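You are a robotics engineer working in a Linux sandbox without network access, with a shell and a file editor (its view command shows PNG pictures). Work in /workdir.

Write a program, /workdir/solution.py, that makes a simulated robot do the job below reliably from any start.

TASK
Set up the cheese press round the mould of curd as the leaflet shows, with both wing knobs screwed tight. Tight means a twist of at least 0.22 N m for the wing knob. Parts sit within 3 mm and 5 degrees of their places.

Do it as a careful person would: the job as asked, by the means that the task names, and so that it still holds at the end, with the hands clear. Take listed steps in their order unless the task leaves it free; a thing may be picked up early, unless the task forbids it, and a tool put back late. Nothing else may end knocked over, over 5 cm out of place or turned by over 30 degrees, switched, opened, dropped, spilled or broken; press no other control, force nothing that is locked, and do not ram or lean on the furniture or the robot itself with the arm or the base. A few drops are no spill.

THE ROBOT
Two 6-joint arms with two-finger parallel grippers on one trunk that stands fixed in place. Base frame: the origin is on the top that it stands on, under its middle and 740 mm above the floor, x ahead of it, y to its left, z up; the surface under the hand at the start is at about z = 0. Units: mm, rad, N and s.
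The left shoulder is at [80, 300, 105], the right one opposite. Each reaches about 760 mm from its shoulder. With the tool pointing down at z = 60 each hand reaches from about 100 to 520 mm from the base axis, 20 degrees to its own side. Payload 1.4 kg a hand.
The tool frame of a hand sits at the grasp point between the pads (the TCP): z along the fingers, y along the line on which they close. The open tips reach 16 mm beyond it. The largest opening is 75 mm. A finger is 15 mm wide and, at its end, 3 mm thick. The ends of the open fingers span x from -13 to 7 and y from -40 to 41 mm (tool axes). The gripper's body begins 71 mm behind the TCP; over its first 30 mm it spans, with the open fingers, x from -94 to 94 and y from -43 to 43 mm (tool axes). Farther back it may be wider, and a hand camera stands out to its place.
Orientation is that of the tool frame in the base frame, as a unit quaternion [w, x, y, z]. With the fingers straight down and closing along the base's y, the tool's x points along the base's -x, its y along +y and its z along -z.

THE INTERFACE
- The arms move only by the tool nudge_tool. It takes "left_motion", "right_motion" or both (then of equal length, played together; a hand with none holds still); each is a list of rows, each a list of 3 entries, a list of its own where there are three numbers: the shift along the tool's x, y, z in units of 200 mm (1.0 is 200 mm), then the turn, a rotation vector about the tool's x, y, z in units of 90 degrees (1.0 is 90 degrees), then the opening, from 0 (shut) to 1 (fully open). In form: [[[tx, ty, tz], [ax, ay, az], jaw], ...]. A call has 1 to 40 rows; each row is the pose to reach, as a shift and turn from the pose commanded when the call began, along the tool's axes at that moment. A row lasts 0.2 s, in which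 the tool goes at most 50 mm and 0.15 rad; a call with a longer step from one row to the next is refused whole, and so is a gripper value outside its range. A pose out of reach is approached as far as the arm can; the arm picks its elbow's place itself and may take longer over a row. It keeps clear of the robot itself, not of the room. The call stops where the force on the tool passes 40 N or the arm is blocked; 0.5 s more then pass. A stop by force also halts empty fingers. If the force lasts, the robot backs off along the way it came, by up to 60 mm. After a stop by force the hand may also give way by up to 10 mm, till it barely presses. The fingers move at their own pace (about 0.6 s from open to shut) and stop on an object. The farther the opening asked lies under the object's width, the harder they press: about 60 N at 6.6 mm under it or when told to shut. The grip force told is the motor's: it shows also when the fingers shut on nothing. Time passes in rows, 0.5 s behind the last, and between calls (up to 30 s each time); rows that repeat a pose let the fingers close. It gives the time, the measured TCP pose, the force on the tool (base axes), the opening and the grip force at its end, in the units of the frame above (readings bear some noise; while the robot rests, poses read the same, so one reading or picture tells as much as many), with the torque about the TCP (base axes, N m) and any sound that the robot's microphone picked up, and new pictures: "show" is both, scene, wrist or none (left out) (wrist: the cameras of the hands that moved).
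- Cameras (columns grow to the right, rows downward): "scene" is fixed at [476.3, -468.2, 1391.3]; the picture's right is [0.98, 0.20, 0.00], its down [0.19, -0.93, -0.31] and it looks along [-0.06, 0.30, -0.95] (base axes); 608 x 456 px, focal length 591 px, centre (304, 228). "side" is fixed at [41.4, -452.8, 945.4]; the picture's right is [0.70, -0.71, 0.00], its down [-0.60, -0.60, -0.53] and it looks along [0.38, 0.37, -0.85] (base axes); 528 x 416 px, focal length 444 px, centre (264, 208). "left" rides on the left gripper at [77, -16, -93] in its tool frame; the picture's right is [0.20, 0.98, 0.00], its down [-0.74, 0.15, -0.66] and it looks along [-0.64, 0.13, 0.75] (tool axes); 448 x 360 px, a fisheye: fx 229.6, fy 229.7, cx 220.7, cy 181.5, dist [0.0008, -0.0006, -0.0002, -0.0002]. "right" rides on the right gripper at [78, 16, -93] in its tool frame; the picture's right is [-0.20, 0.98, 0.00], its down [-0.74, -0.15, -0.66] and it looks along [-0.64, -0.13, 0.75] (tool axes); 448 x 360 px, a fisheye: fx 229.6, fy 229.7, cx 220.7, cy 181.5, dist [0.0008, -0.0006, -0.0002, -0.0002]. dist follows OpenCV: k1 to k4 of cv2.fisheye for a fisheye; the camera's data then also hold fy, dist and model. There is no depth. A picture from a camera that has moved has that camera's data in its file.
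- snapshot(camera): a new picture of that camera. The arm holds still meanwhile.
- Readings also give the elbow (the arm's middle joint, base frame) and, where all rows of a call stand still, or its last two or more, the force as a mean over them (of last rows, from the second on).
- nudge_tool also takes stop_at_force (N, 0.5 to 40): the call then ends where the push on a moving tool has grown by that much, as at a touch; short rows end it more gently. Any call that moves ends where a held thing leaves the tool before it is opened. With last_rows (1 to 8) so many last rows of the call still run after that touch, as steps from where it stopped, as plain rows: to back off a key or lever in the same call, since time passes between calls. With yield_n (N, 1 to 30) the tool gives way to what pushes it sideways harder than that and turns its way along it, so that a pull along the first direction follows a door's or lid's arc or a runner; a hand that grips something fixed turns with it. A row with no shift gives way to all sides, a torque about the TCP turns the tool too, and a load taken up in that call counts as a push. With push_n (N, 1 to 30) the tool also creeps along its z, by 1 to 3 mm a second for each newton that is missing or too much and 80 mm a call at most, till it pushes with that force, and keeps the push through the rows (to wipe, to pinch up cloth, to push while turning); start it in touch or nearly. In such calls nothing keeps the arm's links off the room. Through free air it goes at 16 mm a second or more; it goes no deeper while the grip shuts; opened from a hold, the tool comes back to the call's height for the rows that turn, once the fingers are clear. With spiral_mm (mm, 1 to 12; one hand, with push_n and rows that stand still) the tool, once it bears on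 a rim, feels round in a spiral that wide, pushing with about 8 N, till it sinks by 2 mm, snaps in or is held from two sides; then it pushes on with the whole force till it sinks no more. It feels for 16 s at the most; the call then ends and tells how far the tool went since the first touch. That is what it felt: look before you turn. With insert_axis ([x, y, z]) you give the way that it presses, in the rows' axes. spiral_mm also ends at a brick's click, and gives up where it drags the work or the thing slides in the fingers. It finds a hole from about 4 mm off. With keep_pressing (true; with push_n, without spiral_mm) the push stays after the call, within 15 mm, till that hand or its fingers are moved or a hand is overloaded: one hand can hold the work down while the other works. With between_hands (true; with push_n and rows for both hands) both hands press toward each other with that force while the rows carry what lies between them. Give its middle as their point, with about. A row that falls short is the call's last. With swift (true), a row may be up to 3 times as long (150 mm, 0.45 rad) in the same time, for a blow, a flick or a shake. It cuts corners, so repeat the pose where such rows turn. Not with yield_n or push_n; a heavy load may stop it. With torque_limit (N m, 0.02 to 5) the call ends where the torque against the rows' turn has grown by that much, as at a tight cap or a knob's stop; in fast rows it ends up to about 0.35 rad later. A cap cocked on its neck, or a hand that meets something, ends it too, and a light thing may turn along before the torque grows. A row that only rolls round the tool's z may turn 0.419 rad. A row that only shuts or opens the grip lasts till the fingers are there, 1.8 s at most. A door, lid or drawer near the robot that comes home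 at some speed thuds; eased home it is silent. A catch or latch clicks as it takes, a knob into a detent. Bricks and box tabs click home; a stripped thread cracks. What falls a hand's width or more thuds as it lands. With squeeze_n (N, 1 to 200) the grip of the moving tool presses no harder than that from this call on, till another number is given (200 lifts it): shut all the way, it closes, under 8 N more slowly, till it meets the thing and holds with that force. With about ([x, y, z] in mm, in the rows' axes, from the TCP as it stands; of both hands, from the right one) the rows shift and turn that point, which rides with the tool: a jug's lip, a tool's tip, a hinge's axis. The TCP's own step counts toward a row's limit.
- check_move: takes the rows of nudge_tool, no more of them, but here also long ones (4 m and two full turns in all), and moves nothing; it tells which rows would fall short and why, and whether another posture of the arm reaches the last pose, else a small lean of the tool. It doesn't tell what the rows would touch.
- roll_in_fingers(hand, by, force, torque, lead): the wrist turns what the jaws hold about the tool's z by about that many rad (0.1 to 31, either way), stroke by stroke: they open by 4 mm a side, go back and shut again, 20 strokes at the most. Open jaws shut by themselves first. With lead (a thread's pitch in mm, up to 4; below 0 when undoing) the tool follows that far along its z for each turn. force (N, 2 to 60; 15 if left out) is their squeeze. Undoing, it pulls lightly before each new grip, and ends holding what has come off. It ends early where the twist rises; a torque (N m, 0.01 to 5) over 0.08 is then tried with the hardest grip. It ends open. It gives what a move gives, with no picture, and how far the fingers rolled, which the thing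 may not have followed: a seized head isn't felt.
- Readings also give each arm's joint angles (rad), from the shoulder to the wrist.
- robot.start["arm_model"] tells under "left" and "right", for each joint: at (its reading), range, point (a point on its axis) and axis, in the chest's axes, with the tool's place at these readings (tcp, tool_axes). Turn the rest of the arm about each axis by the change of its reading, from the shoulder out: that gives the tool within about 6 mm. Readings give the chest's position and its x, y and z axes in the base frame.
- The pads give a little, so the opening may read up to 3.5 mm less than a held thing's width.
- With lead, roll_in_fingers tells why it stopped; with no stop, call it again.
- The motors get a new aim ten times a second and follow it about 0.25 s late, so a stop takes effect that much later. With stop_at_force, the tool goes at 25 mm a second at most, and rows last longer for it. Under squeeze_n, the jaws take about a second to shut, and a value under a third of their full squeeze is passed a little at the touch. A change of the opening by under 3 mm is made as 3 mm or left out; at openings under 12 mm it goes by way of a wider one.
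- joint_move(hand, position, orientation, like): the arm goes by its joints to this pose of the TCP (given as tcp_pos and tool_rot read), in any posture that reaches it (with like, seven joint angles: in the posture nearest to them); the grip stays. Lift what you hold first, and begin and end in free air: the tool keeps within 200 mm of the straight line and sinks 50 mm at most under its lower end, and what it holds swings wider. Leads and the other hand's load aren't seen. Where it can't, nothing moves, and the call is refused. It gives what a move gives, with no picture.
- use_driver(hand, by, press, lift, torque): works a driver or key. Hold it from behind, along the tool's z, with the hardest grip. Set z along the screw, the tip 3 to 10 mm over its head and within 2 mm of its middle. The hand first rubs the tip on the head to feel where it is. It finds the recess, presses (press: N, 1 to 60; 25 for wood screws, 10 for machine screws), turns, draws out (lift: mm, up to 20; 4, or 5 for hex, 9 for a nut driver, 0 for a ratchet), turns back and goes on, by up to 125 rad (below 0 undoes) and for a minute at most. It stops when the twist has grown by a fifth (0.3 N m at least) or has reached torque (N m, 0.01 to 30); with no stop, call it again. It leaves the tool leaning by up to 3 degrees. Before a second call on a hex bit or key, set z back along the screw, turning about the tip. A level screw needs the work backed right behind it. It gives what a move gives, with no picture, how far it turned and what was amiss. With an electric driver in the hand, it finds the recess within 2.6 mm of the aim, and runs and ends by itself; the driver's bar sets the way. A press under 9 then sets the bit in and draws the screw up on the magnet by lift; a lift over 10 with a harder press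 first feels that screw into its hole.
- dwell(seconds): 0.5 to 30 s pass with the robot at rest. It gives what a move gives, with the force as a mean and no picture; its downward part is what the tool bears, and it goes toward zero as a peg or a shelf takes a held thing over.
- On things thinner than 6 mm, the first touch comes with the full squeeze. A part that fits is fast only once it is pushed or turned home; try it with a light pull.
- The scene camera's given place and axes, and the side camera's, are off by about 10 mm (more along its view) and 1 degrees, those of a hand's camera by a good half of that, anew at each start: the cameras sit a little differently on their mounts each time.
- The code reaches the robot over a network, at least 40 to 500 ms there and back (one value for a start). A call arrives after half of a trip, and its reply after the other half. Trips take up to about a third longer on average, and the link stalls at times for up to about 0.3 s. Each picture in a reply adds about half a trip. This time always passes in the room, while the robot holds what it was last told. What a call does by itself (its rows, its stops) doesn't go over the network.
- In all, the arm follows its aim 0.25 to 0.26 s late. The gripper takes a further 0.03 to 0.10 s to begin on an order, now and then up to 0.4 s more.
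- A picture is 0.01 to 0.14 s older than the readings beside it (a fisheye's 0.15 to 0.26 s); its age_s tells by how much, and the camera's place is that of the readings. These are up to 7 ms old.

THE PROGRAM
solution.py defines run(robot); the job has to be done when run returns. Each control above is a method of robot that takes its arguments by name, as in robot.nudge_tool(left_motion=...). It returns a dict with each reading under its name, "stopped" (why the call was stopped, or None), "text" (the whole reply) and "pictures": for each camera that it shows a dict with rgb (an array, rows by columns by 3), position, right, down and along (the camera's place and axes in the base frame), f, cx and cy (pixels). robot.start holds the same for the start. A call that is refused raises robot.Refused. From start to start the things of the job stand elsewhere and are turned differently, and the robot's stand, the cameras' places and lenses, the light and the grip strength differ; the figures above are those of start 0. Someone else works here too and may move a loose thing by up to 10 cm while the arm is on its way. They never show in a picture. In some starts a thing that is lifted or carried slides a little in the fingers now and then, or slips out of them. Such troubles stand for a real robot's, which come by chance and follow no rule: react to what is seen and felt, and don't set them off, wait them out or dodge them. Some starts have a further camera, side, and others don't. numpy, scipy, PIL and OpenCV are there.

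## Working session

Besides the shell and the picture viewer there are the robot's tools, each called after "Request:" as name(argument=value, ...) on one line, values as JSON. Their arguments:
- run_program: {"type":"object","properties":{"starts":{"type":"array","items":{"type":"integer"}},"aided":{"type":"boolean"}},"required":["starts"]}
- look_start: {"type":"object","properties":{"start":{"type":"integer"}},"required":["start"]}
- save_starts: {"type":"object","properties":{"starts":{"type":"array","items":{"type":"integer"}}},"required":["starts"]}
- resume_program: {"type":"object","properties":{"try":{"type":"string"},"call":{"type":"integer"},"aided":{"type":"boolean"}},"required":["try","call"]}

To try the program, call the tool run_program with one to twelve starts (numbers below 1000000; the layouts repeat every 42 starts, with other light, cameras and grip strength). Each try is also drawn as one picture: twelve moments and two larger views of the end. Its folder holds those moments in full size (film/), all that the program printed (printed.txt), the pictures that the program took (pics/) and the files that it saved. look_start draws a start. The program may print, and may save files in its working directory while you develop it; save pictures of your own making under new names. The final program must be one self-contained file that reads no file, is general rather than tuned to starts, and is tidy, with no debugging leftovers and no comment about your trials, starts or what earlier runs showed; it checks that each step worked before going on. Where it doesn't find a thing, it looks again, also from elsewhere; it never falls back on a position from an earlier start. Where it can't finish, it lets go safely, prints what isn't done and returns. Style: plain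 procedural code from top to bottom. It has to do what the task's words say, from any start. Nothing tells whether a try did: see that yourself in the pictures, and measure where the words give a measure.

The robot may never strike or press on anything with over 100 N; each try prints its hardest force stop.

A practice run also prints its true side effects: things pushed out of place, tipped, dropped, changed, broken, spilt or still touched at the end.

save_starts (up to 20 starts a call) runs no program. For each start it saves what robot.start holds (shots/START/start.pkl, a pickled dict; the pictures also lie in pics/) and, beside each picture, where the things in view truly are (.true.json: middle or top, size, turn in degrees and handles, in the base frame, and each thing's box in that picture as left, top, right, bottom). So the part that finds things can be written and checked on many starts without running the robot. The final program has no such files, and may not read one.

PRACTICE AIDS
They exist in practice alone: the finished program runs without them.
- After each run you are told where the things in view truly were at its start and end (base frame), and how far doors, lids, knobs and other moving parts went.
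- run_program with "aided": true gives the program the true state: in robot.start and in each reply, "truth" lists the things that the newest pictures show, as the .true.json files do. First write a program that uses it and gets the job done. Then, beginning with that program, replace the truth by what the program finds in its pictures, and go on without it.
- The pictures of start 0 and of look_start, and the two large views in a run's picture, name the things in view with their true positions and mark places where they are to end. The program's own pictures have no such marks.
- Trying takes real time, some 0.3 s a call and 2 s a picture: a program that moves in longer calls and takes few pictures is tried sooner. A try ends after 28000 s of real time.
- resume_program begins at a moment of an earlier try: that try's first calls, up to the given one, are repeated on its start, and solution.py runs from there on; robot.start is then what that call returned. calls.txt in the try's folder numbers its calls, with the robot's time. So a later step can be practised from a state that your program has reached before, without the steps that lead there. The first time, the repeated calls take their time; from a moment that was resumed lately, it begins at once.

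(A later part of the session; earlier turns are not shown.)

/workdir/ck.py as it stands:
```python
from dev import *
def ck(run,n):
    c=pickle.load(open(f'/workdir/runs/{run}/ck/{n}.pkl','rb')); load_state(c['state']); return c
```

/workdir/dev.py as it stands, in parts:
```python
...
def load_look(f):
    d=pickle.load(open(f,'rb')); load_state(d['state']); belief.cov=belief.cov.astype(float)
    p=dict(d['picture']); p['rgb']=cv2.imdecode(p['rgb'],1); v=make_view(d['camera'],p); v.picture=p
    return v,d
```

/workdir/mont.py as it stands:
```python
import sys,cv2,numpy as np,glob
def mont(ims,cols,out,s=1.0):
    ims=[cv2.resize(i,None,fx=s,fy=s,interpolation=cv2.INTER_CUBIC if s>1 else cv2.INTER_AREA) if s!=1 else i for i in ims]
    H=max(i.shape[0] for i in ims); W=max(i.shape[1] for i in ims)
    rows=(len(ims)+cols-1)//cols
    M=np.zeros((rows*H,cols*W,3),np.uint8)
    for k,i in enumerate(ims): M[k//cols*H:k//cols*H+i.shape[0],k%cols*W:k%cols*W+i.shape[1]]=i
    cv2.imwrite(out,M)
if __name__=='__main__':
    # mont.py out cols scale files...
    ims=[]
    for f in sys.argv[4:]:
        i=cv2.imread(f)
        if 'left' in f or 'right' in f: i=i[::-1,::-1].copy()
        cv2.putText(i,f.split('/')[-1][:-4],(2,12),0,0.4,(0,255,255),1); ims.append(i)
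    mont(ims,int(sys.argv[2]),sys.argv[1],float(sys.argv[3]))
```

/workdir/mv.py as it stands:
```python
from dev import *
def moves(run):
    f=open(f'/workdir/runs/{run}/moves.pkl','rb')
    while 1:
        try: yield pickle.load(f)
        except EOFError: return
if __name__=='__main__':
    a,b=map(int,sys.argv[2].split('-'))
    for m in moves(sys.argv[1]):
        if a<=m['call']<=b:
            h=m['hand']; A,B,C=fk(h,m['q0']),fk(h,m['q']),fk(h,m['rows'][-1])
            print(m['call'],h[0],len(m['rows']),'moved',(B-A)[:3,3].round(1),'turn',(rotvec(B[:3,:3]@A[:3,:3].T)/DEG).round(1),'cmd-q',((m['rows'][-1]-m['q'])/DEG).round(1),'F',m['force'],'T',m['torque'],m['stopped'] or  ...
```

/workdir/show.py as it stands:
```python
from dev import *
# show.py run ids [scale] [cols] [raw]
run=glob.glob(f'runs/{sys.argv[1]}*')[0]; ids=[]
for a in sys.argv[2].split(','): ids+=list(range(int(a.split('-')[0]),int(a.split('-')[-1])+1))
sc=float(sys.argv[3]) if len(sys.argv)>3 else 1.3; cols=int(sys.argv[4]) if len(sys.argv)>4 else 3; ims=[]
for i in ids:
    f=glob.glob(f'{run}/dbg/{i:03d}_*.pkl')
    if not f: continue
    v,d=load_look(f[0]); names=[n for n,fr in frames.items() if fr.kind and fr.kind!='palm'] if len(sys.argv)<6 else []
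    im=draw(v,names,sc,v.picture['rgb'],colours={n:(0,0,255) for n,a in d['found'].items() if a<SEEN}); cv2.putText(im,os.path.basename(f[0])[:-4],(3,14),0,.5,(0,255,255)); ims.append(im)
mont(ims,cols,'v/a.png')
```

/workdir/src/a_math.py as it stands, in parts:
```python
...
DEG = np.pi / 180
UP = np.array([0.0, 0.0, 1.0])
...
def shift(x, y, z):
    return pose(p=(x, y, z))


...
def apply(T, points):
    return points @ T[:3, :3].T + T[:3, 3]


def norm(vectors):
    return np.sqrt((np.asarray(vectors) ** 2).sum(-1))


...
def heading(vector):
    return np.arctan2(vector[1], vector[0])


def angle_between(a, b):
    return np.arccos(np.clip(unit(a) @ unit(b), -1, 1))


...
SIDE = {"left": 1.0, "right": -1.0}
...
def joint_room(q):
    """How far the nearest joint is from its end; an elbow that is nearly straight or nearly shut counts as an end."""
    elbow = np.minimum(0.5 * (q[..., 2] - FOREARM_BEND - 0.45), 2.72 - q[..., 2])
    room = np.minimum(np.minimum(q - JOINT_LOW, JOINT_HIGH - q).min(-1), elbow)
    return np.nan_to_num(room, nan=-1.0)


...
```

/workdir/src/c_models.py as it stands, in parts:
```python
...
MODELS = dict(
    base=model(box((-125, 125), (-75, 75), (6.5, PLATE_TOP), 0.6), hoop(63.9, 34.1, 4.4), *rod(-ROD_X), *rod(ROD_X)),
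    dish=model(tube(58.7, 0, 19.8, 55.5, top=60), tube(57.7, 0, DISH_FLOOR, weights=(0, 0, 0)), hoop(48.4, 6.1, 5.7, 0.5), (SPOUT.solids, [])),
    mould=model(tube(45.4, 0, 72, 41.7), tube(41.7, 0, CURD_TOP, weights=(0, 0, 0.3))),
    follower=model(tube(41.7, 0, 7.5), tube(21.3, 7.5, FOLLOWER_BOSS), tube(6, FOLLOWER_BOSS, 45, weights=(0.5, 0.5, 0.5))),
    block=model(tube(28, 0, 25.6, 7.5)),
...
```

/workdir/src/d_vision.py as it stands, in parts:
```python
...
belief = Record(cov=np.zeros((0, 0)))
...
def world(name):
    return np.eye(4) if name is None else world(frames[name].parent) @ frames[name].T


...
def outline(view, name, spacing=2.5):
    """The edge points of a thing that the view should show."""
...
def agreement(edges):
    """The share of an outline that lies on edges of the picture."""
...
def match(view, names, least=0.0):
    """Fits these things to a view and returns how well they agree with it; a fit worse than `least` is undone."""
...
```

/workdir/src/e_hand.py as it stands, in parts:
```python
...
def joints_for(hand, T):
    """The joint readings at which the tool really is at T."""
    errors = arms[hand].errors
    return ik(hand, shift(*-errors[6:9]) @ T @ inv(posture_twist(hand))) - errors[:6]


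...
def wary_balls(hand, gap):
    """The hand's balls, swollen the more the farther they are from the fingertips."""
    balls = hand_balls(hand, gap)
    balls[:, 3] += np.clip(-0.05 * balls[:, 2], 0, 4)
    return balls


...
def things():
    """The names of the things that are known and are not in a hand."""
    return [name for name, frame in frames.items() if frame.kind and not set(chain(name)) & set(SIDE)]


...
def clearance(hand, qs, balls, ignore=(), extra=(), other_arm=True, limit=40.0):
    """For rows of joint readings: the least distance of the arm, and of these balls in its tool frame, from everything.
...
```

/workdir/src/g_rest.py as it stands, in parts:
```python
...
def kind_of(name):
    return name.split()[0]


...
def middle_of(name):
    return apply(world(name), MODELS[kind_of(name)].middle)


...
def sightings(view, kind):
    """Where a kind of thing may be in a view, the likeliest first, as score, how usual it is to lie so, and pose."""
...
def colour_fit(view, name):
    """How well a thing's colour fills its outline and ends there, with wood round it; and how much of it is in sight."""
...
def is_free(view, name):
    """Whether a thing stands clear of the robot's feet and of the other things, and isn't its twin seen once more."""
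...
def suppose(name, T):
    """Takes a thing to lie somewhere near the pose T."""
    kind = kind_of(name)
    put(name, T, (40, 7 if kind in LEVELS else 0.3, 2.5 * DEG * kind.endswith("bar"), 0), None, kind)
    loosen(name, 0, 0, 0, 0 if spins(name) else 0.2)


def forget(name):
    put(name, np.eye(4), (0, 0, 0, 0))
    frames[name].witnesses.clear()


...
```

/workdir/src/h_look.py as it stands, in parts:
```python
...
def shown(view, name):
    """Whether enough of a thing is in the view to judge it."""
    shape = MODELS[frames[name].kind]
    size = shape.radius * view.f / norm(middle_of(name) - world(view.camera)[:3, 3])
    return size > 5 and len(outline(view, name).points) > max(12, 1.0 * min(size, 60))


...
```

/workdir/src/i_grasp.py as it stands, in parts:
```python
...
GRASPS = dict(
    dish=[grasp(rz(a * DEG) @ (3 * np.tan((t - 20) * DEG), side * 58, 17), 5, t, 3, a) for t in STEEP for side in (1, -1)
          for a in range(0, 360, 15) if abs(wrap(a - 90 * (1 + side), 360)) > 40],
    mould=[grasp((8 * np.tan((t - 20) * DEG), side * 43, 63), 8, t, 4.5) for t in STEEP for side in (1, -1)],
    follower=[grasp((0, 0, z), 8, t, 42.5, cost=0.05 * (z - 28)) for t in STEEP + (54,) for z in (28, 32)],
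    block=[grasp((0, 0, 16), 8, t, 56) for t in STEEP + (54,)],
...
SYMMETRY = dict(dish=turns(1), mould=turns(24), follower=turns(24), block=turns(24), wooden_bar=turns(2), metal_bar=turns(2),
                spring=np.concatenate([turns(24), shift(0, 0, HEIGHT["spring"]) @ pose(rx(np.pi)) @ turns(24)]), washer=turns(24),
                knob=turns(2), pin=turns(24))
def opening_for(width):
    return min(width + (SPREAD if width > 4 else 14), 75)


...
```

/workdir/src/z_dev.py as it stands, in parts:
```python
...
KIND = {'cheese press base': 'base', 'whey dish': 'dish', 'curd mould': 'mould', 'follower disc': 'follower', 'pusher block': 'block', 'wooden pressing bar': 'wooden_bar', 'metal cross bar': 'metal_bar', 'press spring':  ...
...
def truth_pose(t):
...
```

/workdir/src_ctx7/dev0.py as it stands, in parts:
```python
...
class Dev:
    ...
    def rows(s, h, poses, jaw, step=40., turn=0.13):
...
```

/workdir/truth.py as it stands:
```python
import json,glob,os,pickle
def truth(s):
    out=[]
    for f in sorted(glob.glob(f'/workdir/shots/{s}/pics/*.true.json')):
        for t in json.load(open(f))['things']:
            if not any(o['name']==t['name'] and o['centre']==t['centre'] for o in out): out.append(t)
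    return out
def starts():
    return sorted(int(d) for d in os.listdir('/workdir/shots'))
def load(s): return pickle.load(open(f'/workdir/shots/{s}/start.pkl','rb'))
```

```bash
cd /workdir && cat > t43.py <<'E'
from mv import *
v,d=load_look(sorted(glob.glob('runs/044_start12/dbg/1*.pkl'))[40])
for n in ('knob 1','knob 2'): print(n,world(n).round(2)[:3])
print([(t['centre'],t['foot_top_z'],t['tilt'],t['yaw']) for t in d['truth'] if 'knob' in t['name']])
E
OMP_NUM_THREADS=1 python3 t43.py; cat src/g_rest.py
```

```text
knob 1 [[  -0.35   -0.94    0.    273.93]
 [  -0.94    0.35   -0.   -148.86]
 [  -0.     -0.     -1.     22.87]]
knob 2 [[   0.93    0.     -0.35  238.75]
 [  -0.35    0.     -0.93 -215.22]
 [  -0.      1.      0.      8.99]]
[([240.0, -226.0, 10.0], [0.0, 19.0], 90, -21.0), ([279.0, -148.0, 12.0], [0.0, 24.0], 180, 70.0)]


# ---------------------------------------------------------------- how the things may lie

ROUND = ("mould", "follower", "block", "spring", "washer", "pin")
TWO_ENDED = ("base", "wooden_bar", "metal_bar")
LEVELS = dict(wooden_bar=(0, 14), metal_bar=(14, 0), spring=(0, 9.7, 30), washer=(20, 9.7, 0, 30), pin=(9.7, 0, 30), knob=(0, 9.7, 30))


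def kind_of(name):
    return name.split()[0]


def resting(kind, R):
    """The pose of a part that lies on the top turned so, with its middle over the origin."""
    shape = MODELS[kind]
    return pose(R, (*-(R @ shape.middle)[:2] * (abs(R[2, 2]) < 0.9), -(shape.corners @ R[2]).min()))


RESTING = {kind: [resting(kind, np.eye(3))] for kind in MODELS}
for lying in ("spring", "pin", "knob"):
    RESTING[lying].append(resting(lying, rx(np.pi / 2)))


def middle_of(name):
    return apply(world(name), MODELS[kind_of(name)].middle)


def spins(name):
    """Whether a thing looks the same however it is turned round the upright."""
    return kind_of(name) in ROUND and abs(world(name)[2, 2]) > 0.9


# ---------------------------------------------------------------- finding things anywhere in a picture
# Each way that a thing may lie gives a stencil of level edges and coloured spots, which is slid and turned over a plan of the top.

WOOD, WHITE = (0.28, -0.12, -0.06, 0.2, 0.14, 0.07), (0.63, -0.68, -0.27, 0.27, 0.13, 0.06)
COLOURS = dict(  # brightness, red over blue and red over green, in logarithms and against the top's; then their spreads
    top=(0, 0, 0, 0.25, 0.11, 0.055), base=WOOD, board=WOOD, block=WOOD, follower=WHITE, metal_bar=WHITE, washer=WHITE,
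    dish=(0.3, -0.72, -0.28, 0.4, 0.2, 0.08), mould=(0.3, -0.53, -0.22, 0.4, 0.15, 0.06), leaflet=(0.47, -0.52, -0.21, 0.25, 0.1, 0.05),
    wooden_bar=(-0.37, -0.08, 0.08, 0.17, 0.11, 0.045), pin=(-0.36, 0.42, 0.76, 0.35, 0.4, 0.3), spring=(-0.2, -1.5, -0.6, 0.35, 0.4, 0.25),
    knob=(-1.05, -0.6, -0.2, 0.35, 0.3, 0.13))
GLOSS = dict(wooden_bar=np.array([0.27, -0.19, -0.09]))
LIKELY = dict(base=0.4, board=0.33, pin=0.35, block=0.52, washer=0.55, metal_bar=0.55)


def plan_of(view):
    """A grid over the part of the top that a view shows well, and the picture's colours against the top's."""
    if view.plan is None:
        camera, low, high, cell = world(view.camera), np.array([-30.0, -760]), np.array([760.0, 760]), 3.0
        if view.fisheye:
            middle = (camera[:3, 3] + 0.55 * camera[2, 3] * camera[:3, 2])[:2]
            low, high, cell = np.maximum(low, middle - 380), np.minimum(high, middle + 380), 2.2
        grid = np.stack(np.meshgrid(*(np.arange(a, max(b, a + 9), cell) for a, b in zip(low, high)), [0.0], indexing="ij"), -1)[:, :, 0]
        logs = np.log(np.maximum(view.rgb, 0) + 8)
        colours = np.dstack([logs.mean(2), logs[..., 0] - logs[..., 2], logs[..., 0] - logs[..., 1]])
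        pixels = project(view, apply(inv(camera), grid[::6, ::6]))
        top = colours[tuple(pixels[in_picture(view, pixels)].astype(int).T[::-1])]
        top = top[(np.abs(top[:, 1:] - (0.72, 0.3)) < (0.3, 0.13)).all(1)]
        view.plan = Record(grid=grid.astype(np.float32), cell=cell, back=inv(camera).astype(np.float32), layers={},
                           colours=colours - (np.median(top, 0) if len(top) > 50 else (4.68, 0.72, 0.3)))
    return view.plan


def colour_map(view, kind):
    """For each pixel the chance that it has the colour of a kind of thing."""
    plan = plan_of(view)
    if kind not in plan.layers:
        shades = [COLOURS[kind][:3] + k * GLOSS[kind] for k in (-1, 0, 0.8)] if kind in GLOSS else [COLOURS[kind][:3]]
        mine = np.max([np.exp(-0.5 * norm((plan.colours - shade) / COLOURS[kind][3:]) ** 2) for shade in shades], 0)
        top = np.exp(-0.5 * norm(plan.colours / COLOURS["top"][3:]) ** 2)
        plan.layers[kind] = (mine / (mine + top + 0.03)).astype(np.float32)
    return plan.layers[kind]


def plan_layer(view, level, feature):
    """How much the plan, raised to a height, shows of a kind's colour or of edges in one of twelve headings."""
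    plan = plan_of(view)
    if level not in plan.layers:
        local = apply(plan.back, plan.grid + np.float32([0, 0, level]))
        pixels = project(view, local).astype(np.float32)
        slopes = [np.gradient(pixels, axis=axis) for axis in (0, 1)]
        plan.layers[level] = np.where(in_picture(view, pixels)[..., None] & (local[..., 2:] > 0), pixels, -9), slopes
    if (level, feature) not in plan.layers:
        pixels, (along_x, along_y) = plan.layers[level]
        if feature in COLOURS:
            layer = cv2.remap(colour_map(view, feature), pixels, None, cv2.INTER_LINEAR)
        else:
            tangent = along_x * np.float32(np.cos(feature * np.pi / 12)) + along_y * np.float32(np.sin(feature * np.pi / 12))
            layer = cv2.dilate(map_values(view, pixels, tangent[..., ::-1] * np.float32([1, -1])), np.ones((2, 2)))
        plan.layers[level, feature] = np.pad(np.clip(60 * layer, -100, 100).astype(np.int8), 120)
    return plan.layers[level, feature]


def coloured_solids(kind):
    return MODELS[kind].solids[dict(base=slice(0, 1), dish=slice(0, 2), pin=slice(1, 2)).get(kind, slice(None))]


def upper_spots(kind, T):
    """Points spread over the coloured upper side of a thing that lies at the pose T."""
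    solids = coloured_solids(kind)
    corners = apply(T, np.vstack([solid.corners for solid in solids]))
    low, high = corners.min(0), corners.max(0)
    axes = [np.linspace(a, b, 12)[1:-1] for a, b in zip(low[:2], high[:2])] + [np.arange(high[2], low[2], -1.5)]
    columns = np.stack(np.meshgrid(*axes, indexing="ij"), -1).reshape(100, -1, 3)
    inside = np.min([solid_distance(solid, apply(inv(T), columns)) for solid in solids], 0) < -1
    return columns[np.arange(100), inside.argmax(1)][inside.any(1)]


def stencil(kind, T):
    """The level edges, as points and headings, and the coloured spots that a thing at the pose T shows from above."""
    eye = apply(inv(T), 3000 * UP)
    points, directions, weights = model_edges(kind, eye, 1.0, 0)
    keep = (np.abs(directions @ T[2, :3]) < 0.3) & (weights > 0.4)
    for solid in MODELS[kind].solids:
        keep &= length_inside(solid, eye, points) < 1.5
    keep = np.flatnonzero(keep)[np.linspace(0, keep.sum() - 1, 70).astype(int)]
    spots = upper_spots(kind, T)
    return apply(T, points[keep]), heading((directions[keep] @ T[:3, :3].T).T), spots[np.linspace(0, len(spots) - 1, 25).astype(int)]


def ways_to_lie(kind):
    """The poses in which a kind of thing is sought, the usual one first."""
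    ways = [shift(0, 0, level) @ T for T in RESTING[kind] for level in LEVELS.get(kind, (0,))[:3 if kind == "washer" else 1 + kind.endswith("bar")]]
    others = dict(knob=[rx(np.pi)], wooden_bar=[rx(-30 * DEG), rx(30 * DEG)]).get(kind, [])
    return (ways[::-1] if kind == "knob" else ways) + [resting(kind, R) for R in others]


def sightings(view, kind):
    """Where a kind of thing may be in a view, the likeliest first, as score, how usual it is to lie so, and pose."""
    plan, found = plan_of(view), []
    rows, columns = plan.grid.shape[:2]
    for way, T in enumerate(ways_to_lie(kind)):
        points, headings, spots = stencil(kind, T)
        period = 0 if kind in (*ROUND, "dish") and abs(T[2, 2]) > 0.9 else np.pi if kind in TWO_ENDED or kind == "spring" else 2 * np.pi
        reach = min(norm(points[:, :2]).max(), 120)
        yaws = np.linspace(0, period, int(period * reach / (2.5 * plan.cell)) + 1, endpoint=False)
        if kind == "leaflet":
            yaws = yaws[np.abs(wrap(yaws + np.pi / 2)) < 35 * DEG]
        best, best_yaw = np.full((rows, columns), -999, np.int16), np.zeros((rows, columns))
        for yaw in yaws:
            features = [*np.round((headings + yaw) * 12 / np.pi).astype(int) % 12] + [kind] * len(spots)
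            score = np.zeros((rows, columns), np.int16)
            for (x, y, z), feature in zip(np.vstack([points, spots]) @ rz(yaw).T, features):
                step = 4 if z < 90 and kind != "leaflet" else 24
                i, j = round(x / plan.cell) + 120, round(y / plan.cell) + 120
                score += plan_layer(view, step * round(z / step), feature)[i:i + rows, j:j + columns]
            best_yaw[score > best] = yaw
            best = np.maximum(best, score)
        for _ in range(12):
            at = np.unravel_index(best.argmax(), best.shape)
            found.append((best[at] / 60 / len(features), 1 if way == 0 else 0.7 if kind == "pin" else 0.88, shift(*plan.grid[at]) @ pose(rz(best_yaw[at])) @ T))
            best[norm(plan.grid - plan.grid[at]) < min(MODELS[kind].radius, 30)] = -999
    return sorted(found, key=lambda item: -item[0] * item[1] ** 0.5)


def colour_fit(view, name):
    """How well a thing's colour fills its outline and ends there, with wood round it; and how much of it is in sight."""
    kind, T, camera = kind_of(name), world(name), world(view.camera)
    eye, solids, height = camera[:3, 3], coloured_solids(kind), np.median(upper_spots(kind, T)[:, 2])
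    rays = apply(T, np.vstack([solid.corners for solid in solids])) - eye
    if rays[:, 2].max() > -20:
        return 0.0, 0.0
    shadow = eye + rays * (height - eye[2]) / rays[:, 2:]
    pixel = norm(shadow.mean(0) - eye) / view.f
    steps = np.linspace(-1, 1, 48) * (0.6 * np.ptp(shadow, axis=0).max() + 5 * pixel)
    points = np.stack(np.meshgrid(steps, steps, [0.0]), -1).reshape(-1, 3) + (shadow.min(0) + shadow.max(0)) / 2
    floor = apply(inv(T), eye + (points - eye) * eye[2] / (eye[2] - height))
    inside = np.any([length_inside(solid, apply(inv(T), eye), floor) > 0 for solid in solids], 0)
    away = cv2.distanceTransform(np.uint8(~inside).reshape(48, 48), cv2.DIST_L2, 3).ravel() - 2 * pixel / (steps[1] - steps[0])
    pixels = project(view, apply(inv(camera), points))
    clear = in_picture(view, pixels) & ~hidden(eye, points, [name])
    within, around = (tuple(pixels[clear & part].round().astype(int).T[::-1]) for part in (inside, (away > 0.5) & (away < 5)))
    if min(len(within[0]), len(around[0])) < 10:
        return 0.0, 0.0
    own, wood = colour_map(view, kind), np.abs(plan_of(view).colours[around][:, 1:] - (-0.08, -0.03)) < (0.35, 0.16)
    contrast = (own[within].mean() - 0.8 * own[around].mean()) / (0.4 if COLOURS[kind] == WOOD or kind == "leaflet" else 0.7)
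    view.last = (own[within].mean(), own[around].mean(), wood.all(1).mean(), clear[inside].mean())  #D
    return min(contrast, 1.1) * min(wood.all(1).mean() / (0.3 if kind == "leaflet" else 0.55), 1), clear[inside].mean()


def is_free(view, name):
    """Whether a thing stands clear of the robot's feet and of the other things, and isn't its twin seen once more."""
    eye, points = world(view.camera)[:3, 3], upper_spots(kind_of(name), world(name)) - UP
    taken = np.any([solid_distance(solid, points) < 0 for solid in FIXTURES], 0)
    for other in set(things()) - {name}:
        back, twin = inv(world(other)), kind_of(other) == kind_of(name)
        for solid in MODELS[kind_of(other)].solids:
            taken |= length_inside(solid, apply(back, eye), apply(back, 2 * points - eye)) > 0 if twin else solid_distance(solid, apply(back, points)) < 0
    return taken.mean() < 0.25


def suppose(name, T):
    """Takes a thing to lie somewhere near the pose T."""
    kind = kind_of(name)
    put(name, T, (40, 7 if kind in LEVELS else 0.3, 2.5 * DEG * kind.endswith("bar"), 0), None, kind)
    loosen(name, 0, 0, 0, 0 if spins(name) else 0.2)


def forget(name):
    put(name, np.eye(4), (0, 0, 0, 0))
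    frames[name].witnesses.clear()


def try_pose(view, name, T):
    """Pulls a thing from the pose T on to the view's edges, with all else held still, and rates the fit."""
    cov, belief.cov = belief.cov, np.zeros_like(belief.cov)
    suppose(name, T)
    rating = 0.0
    if is_free(view, name) and min(colour_fit(view, name)) > 0.25:
        refine([outline(view, name)])
        colour, in_sight = colour_fit(view, name)
        rating = agreement(outline(view, name)) * colour * min(1, 0.5 + 0.7 * in_sight)
    belief.cov = cov
    return rating


def discover(view, names):
    """Seeks these missing things all over a view, and takes those that fit well."""
    offers = []
    for kind, name in {kind_of(name): name for name in names}.items():
        tried = 0
        for score, usual, T in sightings(view, kind):
            if score > 0.2 and tried < 14:
                rating = try_pose(view, name, T)
                tried += rating > 0
                offers.append((rating * usual * MODELS[kind].radius ** 0.1, rating, kind, world(name)))
        forget(name)
    view.offers = offers  #D
    for _, rating, kind, T in sorted(offers, key=lambda offer: -offer[0]):
        name = next((name for name in names if kind_of(name) == kind and name not in things()), None)
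        if name and rating > 0.8 * LIKELY.get(kind, 0.45):
            if try_pose(view, name, T) > LIKELY.get(kind, 0.45):
                suppose(name, world(name))
                frames[name].witnesses.add(view.witness)
            else:
                forget(name)
    refine([outline(view, name) for name in names if name in things()], reaches=(1.0, 0.8, 0.8))
```

```bash
cd /workdir && cat >> ck.py <<'E'
def why(name,top=6):
    """the best grasps with what limits them"""
    kind=kind_of(name); where=world(name); rows=[]
    for h in SIDE:
        for g in GRASPS[kind]:
            for sy in SYMMETRY[kind]:
                at=where@sy@g.T
                if at[2,2]>=0.2: continue
                tools=np.array([at@shift(0,0,-b) for b in (0,22,60)]); qs=joints_for(h,tools); room=joint_room(qs).min()
                if room<0: continue
                rows.append((clearance(h,qs,wary_balls(h,opening_for(g.width)),[name],[(kind,where)],False,12).min(),h,at,qs,g,room))
    rows.sort(key=lambda r:-r[0])
    for c,h,at,qs,g,room in rows[:top]:
        b=wary_balls(h,opening_for(g.width)); al=things()
        each={o:round(clearance(h,qs,b,[x for x in al if x!=o],(),False,12).min(),1) for o in al+[None]}
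        print(h,round(c,1),'room',round(room,2),'tcp',at[:3,3].round(),'z',at[:3,2].round(2),'w',g.width,{o:v for o,v in each.items() if v<each[None] or o is None})
E
cat > t41.py <<'E'
from ck import *
for run,n,name in (('044_start3',222,'wooden_bar'),('044_start16',390,'metal_bar')):
    ck(run,n); print({k:(world(k)[:3,3].round().tolist(),round(heading(world(k)[:3,0])/DEG),round(angle_between(world(k)[:3,2],UP)/DEG)) for k in things() if k in('rest','wooden_bar','metal_bar','leaflet','base')}); why(name)
E
OMP_NUM_THREADS=1 python3 t41.py; python3 show.py 044_start3 1,2,13,80,81,88 1.2 3
```

```text
{'base': ([494.0, -61.0, -1.0], 28, 0), 'leaflet': ([645.0, -443.0, 0.0], -87, 0), 'wooden_bar': ([241.0, -99.0, 3.0], 97, 27), 'metal_bar': ([292.0, -97.0, 19.0], 97, 18), 'rest': ([262.0, -102.0, -0.0], 97, 0)}
right -0.0 room 0.24 tcp [ 234. -139.   26.] z [ 0.45  0.05 -0.89] w 32 {None: np.float64(-0.0)}
right -0.0 room 0.28 tcp [ 232. -127.   26.] z [ 0.45  0.05 -0.89] w 32 {None: np.float64(-0.0)}
right -0.1 room 0.32 tcp [ 231. -115.   26.] z [ 0.45  0.05 -0.89] w 32 {None: np.float64(-0.1)}
left -0.1 room 0.05 tcp [ 230. -110.   26.] z [ 0.45  0.05 -0.89] w 32 {None: np.float64(-0.1)}
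right -0.1 room 0.36 tcp [ 229. -103.   26.] z [ 0.45  0.05 -0.89] w 32 {None: np.float64(-0.1)}
left -0.1 room 0.12 tcp [229. -98.  26.] z [ 0.45  0.05 -0.89] w 32 {None: np.float64(-0.1)}
{'base': ([517.0, 161.0, -2.0], 28, 0), 'leaflet': ([655.0, -173.0, -2.0], -85, 0), 'wooden_bar': ([518.0, 161.0, 140.0], 28, 0), 'metal_bar': ([323.0, 191.0, 12.0], 77, 9), 'rest': ([288.0, 196.0, 1.0], 77, 0)}
left 5.1 room 0.3 tcp [312. 154.  30.] z [ 0.14 -0.05 -0.99] w 29 {'metal_bar': np.float64(9.1), 'rest': np.float64(5.1), None: np.float64(10.7)}
left 4.9 room 0.35 tcp [314. 166.  30.] z [ 0.14 -0.05 -0.99] w 29 {'metal_bar': np.float64(9.1), 'rest': np.float64(4.9), None: np.float64(10.6)}
left 4.8 room 0.5 tcp [315. 171.  30.] z [ 0.14 -0.05 -0.99] w 29 {'metal_bar': np.float64(9.1), 'rest': np.float64(4.8), None: np.float64(10.5)}
left 4.7 room 0.39 tcp [317. 178.  30.] z [ 0.14 -0.05 -0.99] w 29 {'metal_bar': np.float64(9.1), 'rest': np.float64(4.7), None: np.float64(10.4)}
left 4.7 room 0.5 tcp [318. 183.  30.] z [ 0.14 -0.05 -0.99] w 29 {'metal_bar': np.float64(9.1), 'rest': np.float64(4.7), None: np.float64(10.4)}
left 4.5 room 0.44 tcp [320. 189.  30.] z [ 0.14 -0.05 -0.99] w 29 {'metal_bar': np.float64(9.1), 'rest': np.float64(4.5), None: np.float64(10.3)}
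```

View /workdir/v/a.png

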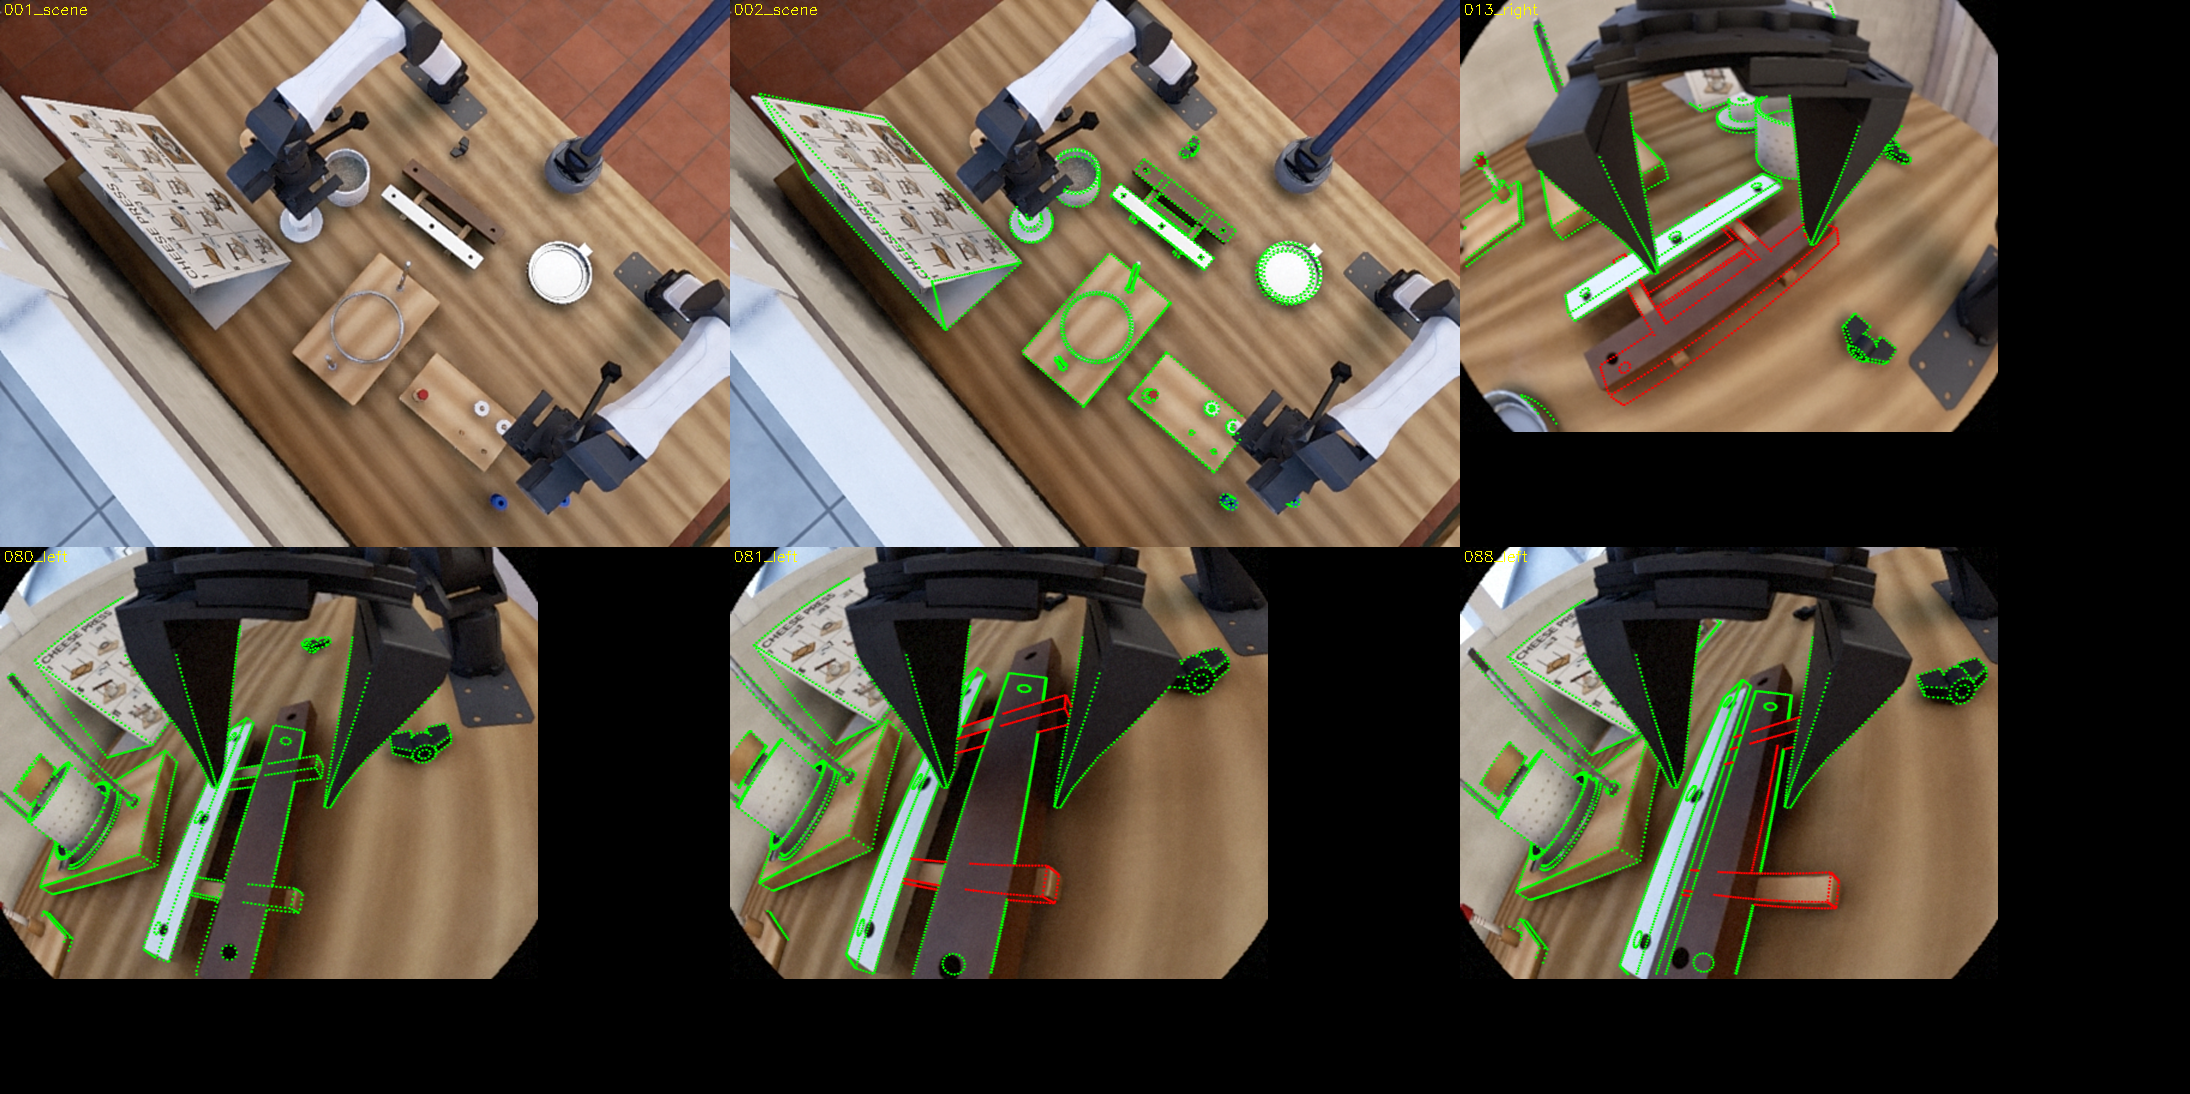

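```bash
cd /workdir && cat src/b_shapes.py; python3 show.py 044_start5 $(grep -n "search.*left\|search.*right" runs/044_start5/log.txt | head -0) 1,3,14,16,18,20 1.1 3 raw; ./lg 044_start5 | grep -n "wooden_bar" | grep -v "search\|SETBACK" | cut -c1-150 | head -40
```

```text
# ---------------------------------------------------------------- solid models
# A piece is a pair: its solids, and its edges as rows of (point, direction, radius, weight). An edge with a radius is the
# outline of a round wire about that point, and so depends on where the camera is.

EDGE_STEP = 1.5


def edge_rows(points, directions, radius=0.0, weight=1.0):
    n = len(points)
    return np.column_stack([points, unit(np.broadcast_to(directions, (n, 3))), np.broadcast_to(radius, n), np.full(n, weight)])


def line(a, b, radius=(0.0, 0.0), weight=1.0):
    a, b = np.asarray(a, float), np.asarray(b, float)
    n = max(1, int(norm(b - a) / EDGE_STEP))
    t = (np.arange(n) + 0.5) / n
    return edge_rows(a + t[:, None] * (b - a), b - a, radius[0] + t * (radius[1] - radius[0]), weight)


def circle(r, z, x=0.0, y=0.0, radius=0.0, weight=1.0):
    a = np.linspace(0, 2 * np.pi, max(12, int(2 * np.pi * r / EDGE_STEP)), endpoint=False)
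    points = np.column_stack([x + r * np.cos(a), y + r * np.sin(a), np.full(len(a), z)])
    return edge_rows(points, np.column_stack([-np.sin(a), np.cos(a), 0 * a]), radius, weight)


def drawn(*edges):
    return [], list(edges)


def hoop(r, z, thickness, weight=1.0):
    return drawn(circle(r, z, radius=thickness / 2, weight=weight), circle(r, z, radius=-thickness / 2, weight=weight))


def tube(r, z0, z1, bore=0.0, x=0.0, y=0.0, top=None, weights=(1.0, 1.0, 1.0)):
    """An upright cylinder, cone or pipe; the weights are those of its foot, its sides and its top."""
    top = r if top is None else top
    edges = [circle(r, z0, x, y, weight=weights[0]), circle(top, z1, x, y, weight=weights[2])]
    edges += [line((x, y, z0), (x, y, z1), (s * r, s * top), weights[1]) for s in (-1, 1)]
    if bore:
        edges += [circle(bore, z0, x, y, weight=weights[0]), circle(bore + top - r, z1, x, y, weight=weights[2])]
    solid = Record(planes=None, x=x, y=y, r=min(r, top), wide=max(r, top), bore=bore, z0=z0, z1=z1,
                   corners=np.vstack([edges[0][::4, :3], edges[1][::4, :3]]))
    return [solid], edges


def hull(corners, weight=1.0):
    corners = np.array(corners, float)
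    planes = ConvexHull(corners).equations
    planes = planes[np.unique(planes.round(3) + 0.0, axis=0, return_index=True)[1]]
    lies_on, edges = np.abs(corners @ planes[:, :3].T + planes[:, 3]) < 1e-3, []
    for i, j in zip(*np.triu_indices(len(corners), 1)):
        normals = planes[lies_on[i] & lies_on[j], :3]
        if len(normals) > 1 and (normals @ normals.T).min() < 0.97:
            edges.append(line(corners[i], corners[j], weight=weight))
    return [Record(planes=planes, corners=corners)], edges


def box(xs, ys, zs, weight=1.0):
    return hull([(x, y, z) for x in xs for y in ys for z in zs], weight)


def model(*pieces):
    solids = [solid for piece in pieces for solid in piece[0]]
    edges = np.vstack([edge for piece in pieces for edge in piece[1]])
    corners = np.vstack([solid.corners for solid in solids])
    middle = (corners.min(0) + corners.max(0)) / 2
    return Record(solids=solids, edges=edges[edges[:, 7] > 0], corners=corners, middle=middle,
                  radius=norm(corners - middle).max() + 1)


def solid_distance(solid, p):
    """Distance from points to a solid, below zero inside; somewhat too small off a hull's corners."""
    if solid.planes is not None:
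        return (p @ solid.planes[:, :3].T + solid.planes[:, 3]).max(-1)
    r = np.hypot(p[..., 0] - solid.x, p[..., 1] - solid.y)
    radial = np.maximum(r - solid.wide, solid.bore - r) if solid.bore else r - solid.wide
    axial = np.maximum(solid.z0 - p[..., 2], p[..., 2] - solid.z1)
    return np.hypot(np.maximum(radial, 0), np.maximum(axial, 0)) + np.minimum(np.maximum(radial, axial), 0)


def length_inside(solid, eye, points):
    """How far each line of sight from the eye to the points runs inside a solid."""
    ray = points - eye + 1e-7
    if solid.planes is not None:
        rate = ray @ solid.planes[:, :3].T
        t = -(solid.planes[:, :3] @ eye + solid.planes[:, 3]) / (rate + 1e-12)
        enter, leave = np.where(rate < 0, t, 0).max(1), np.where(rate >= 0, t, 1).min(1)
        return np.maximum(np.minimum(leave, 1) - np.maximum(enter, 0), 0) * norm(ray)
    ta, tb = (solid.z0 - eye[2]) / ray[:, 2], (solid.z1 - eye[2]) / ray[:, 2]
    enter, leave = np.maximum(np.minimum(ta, tb), 0), np.minimum(np.maximum(ta, tb), 1)
    off = eye[:2] - (solid.x, solid.y)
    a = (ray[:, :2] ** 2).sum(1)
    nearest = -(ray[:, :2] @ off) / a
    total = 0
    for r, sign in ((solid.r - 0.3, 1), (solid.bore + 0.3, -1))[:2 if solid.bore else 1]:
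        half = np.sqrt(np.maximum(nearest ** 2 - (off @ off - r * r) / a, 0))
        total = total + sign * np.maximum(np.minimum(leave, nearest + half) - np.maximum(enter, nearest - half), 0)
    return total * norm(ray)
3:[2 look 3 side 11 {'wooden_bar': 0.16, 'base': 0.63}
7:[4 forgot wooden_bar 0.44 0.02 0.84
12:[16 forgot wooden_bar 0.62 0.4 1
200:[282 ===== fit wooden_bar checkpoint 282 cpu 89
372:[506 look 293 right 7 {'wooden_bar': 0.85}
374:[506 plan wooden_bar left cost inf tilt 30 [-58.1 0. 22.29] None
378:[509 look 297 scene 9 {'wooden_bar': 0.88}
384:[512 look 303 right 7 {'wooden_bar': 0.85}
386:[515 look 305 scene 9 {'wooden_bar': 0.88}
390:[516 plan wooden_bar left cost inf tilt 30 [-58.1 0. 22.29] None
394:[519 look 311 scene 9 {'wooden_bar': 0.88}
401:[523 look 319 scene 9 {'wooden_bar': 0.87}
405:[527 look 323 right 7 {'wooden_bar': 0.84}
407:[527 plan wooden_bar left cost inf tilt 30 [-58.1 0. 22.29] None
```

View /workdir/v/a.png

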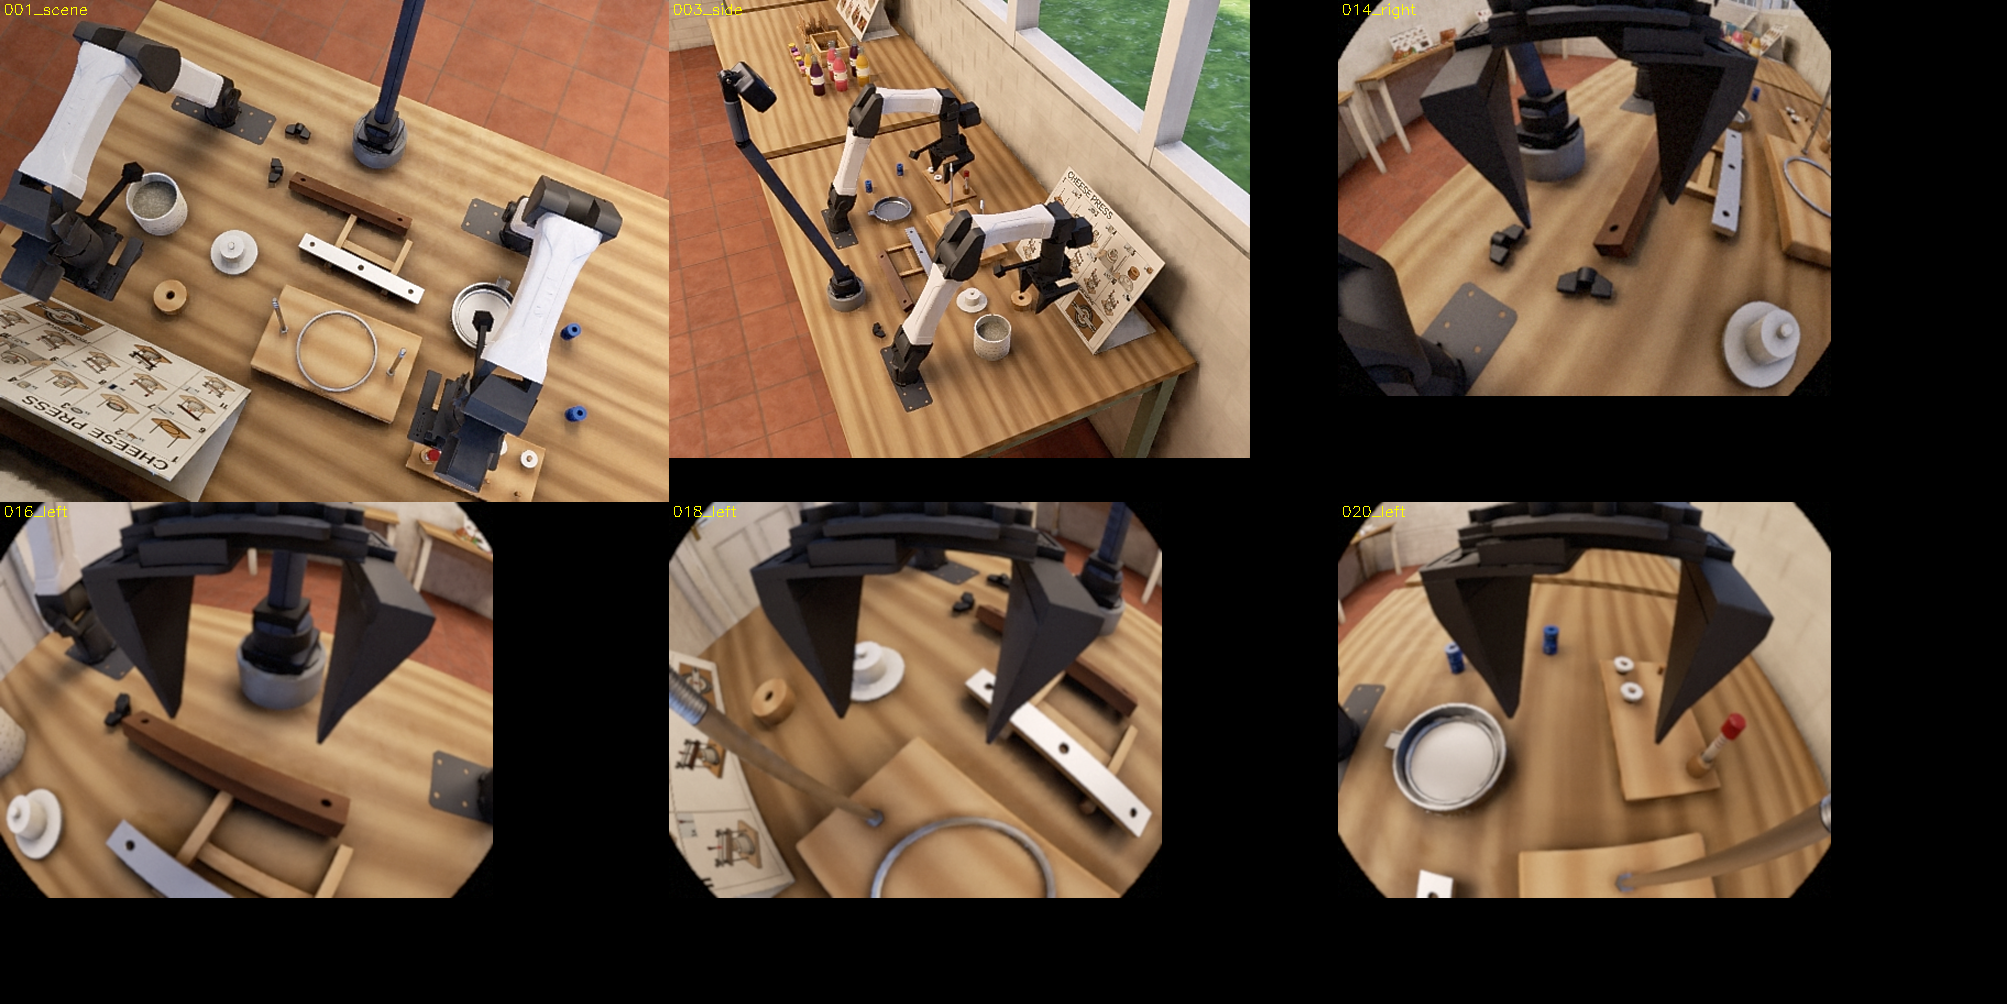

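```bash
cd /workdir && cat > t45.py <<'E'
from dev import *
import truth as tr
def bar_views(run,kind='wooden_bar'):
    s=int(run.split('start')[1]); t0=[t for t in tr.truth(s%42 if s!=60 else 60) if KIND[t['name']]==kind][0]
    last=None
    for f in sorted(glob.glob(f'runs/{run}/dbg/*.pkl')):
        d=pickle.load(open(f,'rb'))
        ts=[t for t in d['truth'] if KIND[t['name']]==kind]
        if any(a.held==kind for a in d['state']['arms'].values()): break
        if d['state']['calls']==last: continue
        last=d['state']['calls']
        if ts and norm(np.array(ts[0]['centre'])-t0['centre'])<5: yield f,ts[0]
if __name__=='__main__':
  run=sys.argv[1]; n='wooden_bar'; ims=[]
  for f,t in list(bar_views(run))[:int(sys.argv[2])]:
    v,d=load_look(f); forget(n)
    if not 'metal_bar' in things(): continue
    tm=[x for x in tr.truth(int(run.split('start')[1])) if KIND[x['name']]=='metal_bar'][0]
    off=(middle_of('metal_bar')-tm['centre'])*[1,1,0]
    T=shift(*off)@truth_pose(t); suppose(n,T)
    if not shown(v,n): continue
    free=is_free(v,n); c0=colour_fit(v,n); cov=belief.cov; belief.cov=0*cov; suppose(n,T); match(v,[n]); belief.cov=cov; c=colour_fit(v,n); a=agreement(outline(v,n)); W=world(n); free2=is_free(v,n)
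    forget(n); S=sightings(v,n); rank=[(k,round(s,2)) for k,(s,u,P) in enumerate(S) if norm(apply(P,MODELS[n].middle)-apply(W,MODELS[n].middle))<14 and angle_between(P[:3,2],W[:3,2])<15*DEG]
    print(os.path.basename(f)[:5],'free',free,free2,'col',np.round(c,2),np.round(v.last,2),'agr %.2f'%a,'lean %.0f'%(angle_between(W[:3,2],UP)/DEG),'z %.0f'%apply(W,MODELS[n].middle)[2],rank[:2],'top %.2f'%S[0][0], 'rest' in things() and world('rest')[:2,3].round())
E
OMP_NUM_THREADS=1 python3 t45.py 044_start5 22;OMP_NUM_THREADS=1 python3 t45.py 044_start3 8
```

```text
003_s free True False col [-0.07  0.13] [0.11 0.2  0.7  0.13] agr 0.56 lean 30 z 16 [] top 0.53 [226.  65.]
009_s free True True col [0.48 1.  ] [0.45 0.14 0.98 1.  ] agr 0.88 lean 30 z 14 [(2, np.float64(0.5))] top 0.50 [225.  66.]
013_r free True True col [0.8  0.71] [0.65 0.11 0.95 0.71] agr 0.77 lean 30 z 15 [(5, np.float64(0.43))] top 0.47 [224.  66.]
015_l free True True col [0.5 1. ] [0.47 0.15 0.97 1.  ] agr 0.81 lean 29 z 15 [(0, np.float64(0.54))] top 0.54 [225.  66.]
017_l free True True col [0.32 0.59] [0.29 0.08 0.95 0.59] agr 0.71 lean 29 z 14 [] top 0.41 [223.  66.]
021_r free True True col [0.42 0.43] [0.4  0.13 0.9  0.43] agr 0.76 lean 33 z 15 [] top 0.46 [223.  66.]
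023_l free True True col [0.14 0.18] [0.4  0.38 0.97 0.18] agr 0.71 lean 29 z 23 [] top 0.39 [222.  66.]
027_l free True True col [0.43 0.93] [0.37 0.09 0.97 0.93] agr 0.82 lean 29 z 16 [(0, np.float64(0.52))] top 0.52 [222.  66.]
033_l free True True col [0.38 0.38] [0.39 0.16 0.81 0.38] agr 0.35 lean 29 z 16 [] top 0.42 [222.  66.]
037_l free True True col [0.26 0.52] [0.27 0.1  0.67 0.52] agr 0.74 lean 22 z 17 [] top 0.38 [222.  66.]
003_s free True True col [0.65 0.62] [0.71 0.33 0.84 0.62] agr 0.78 lean 0 z 22 [(39, np.float64(0.4))] top 0.52 [266. -98.]
009_s free True True col [0.66 1.  ] [0.55 0.11 0.93 1.  ] agr 0.69 lean 1 z 24 [(1, np.float64(0.52))] top 0.51 [264. -98.]
011_s free True True col [0.37 0.41] [0.62 0.44 0.87 0.41] agr 0.85 lean 1 z 24 [] top 0.53 [264. -98.]
013_r free True True col [0.72 0.91] [0.75 0.3  0.7  0.91] agr 0.73 lean 0 z 24 [(2, np.float64(0.58))] top 0.60 [265. -98.]
015_l free True True col [0.44 0.37] [0.35 0.05 0.73 0.37] agr 0.79 lean 1 z 23 [] top 0.40 [264. -99.]
```

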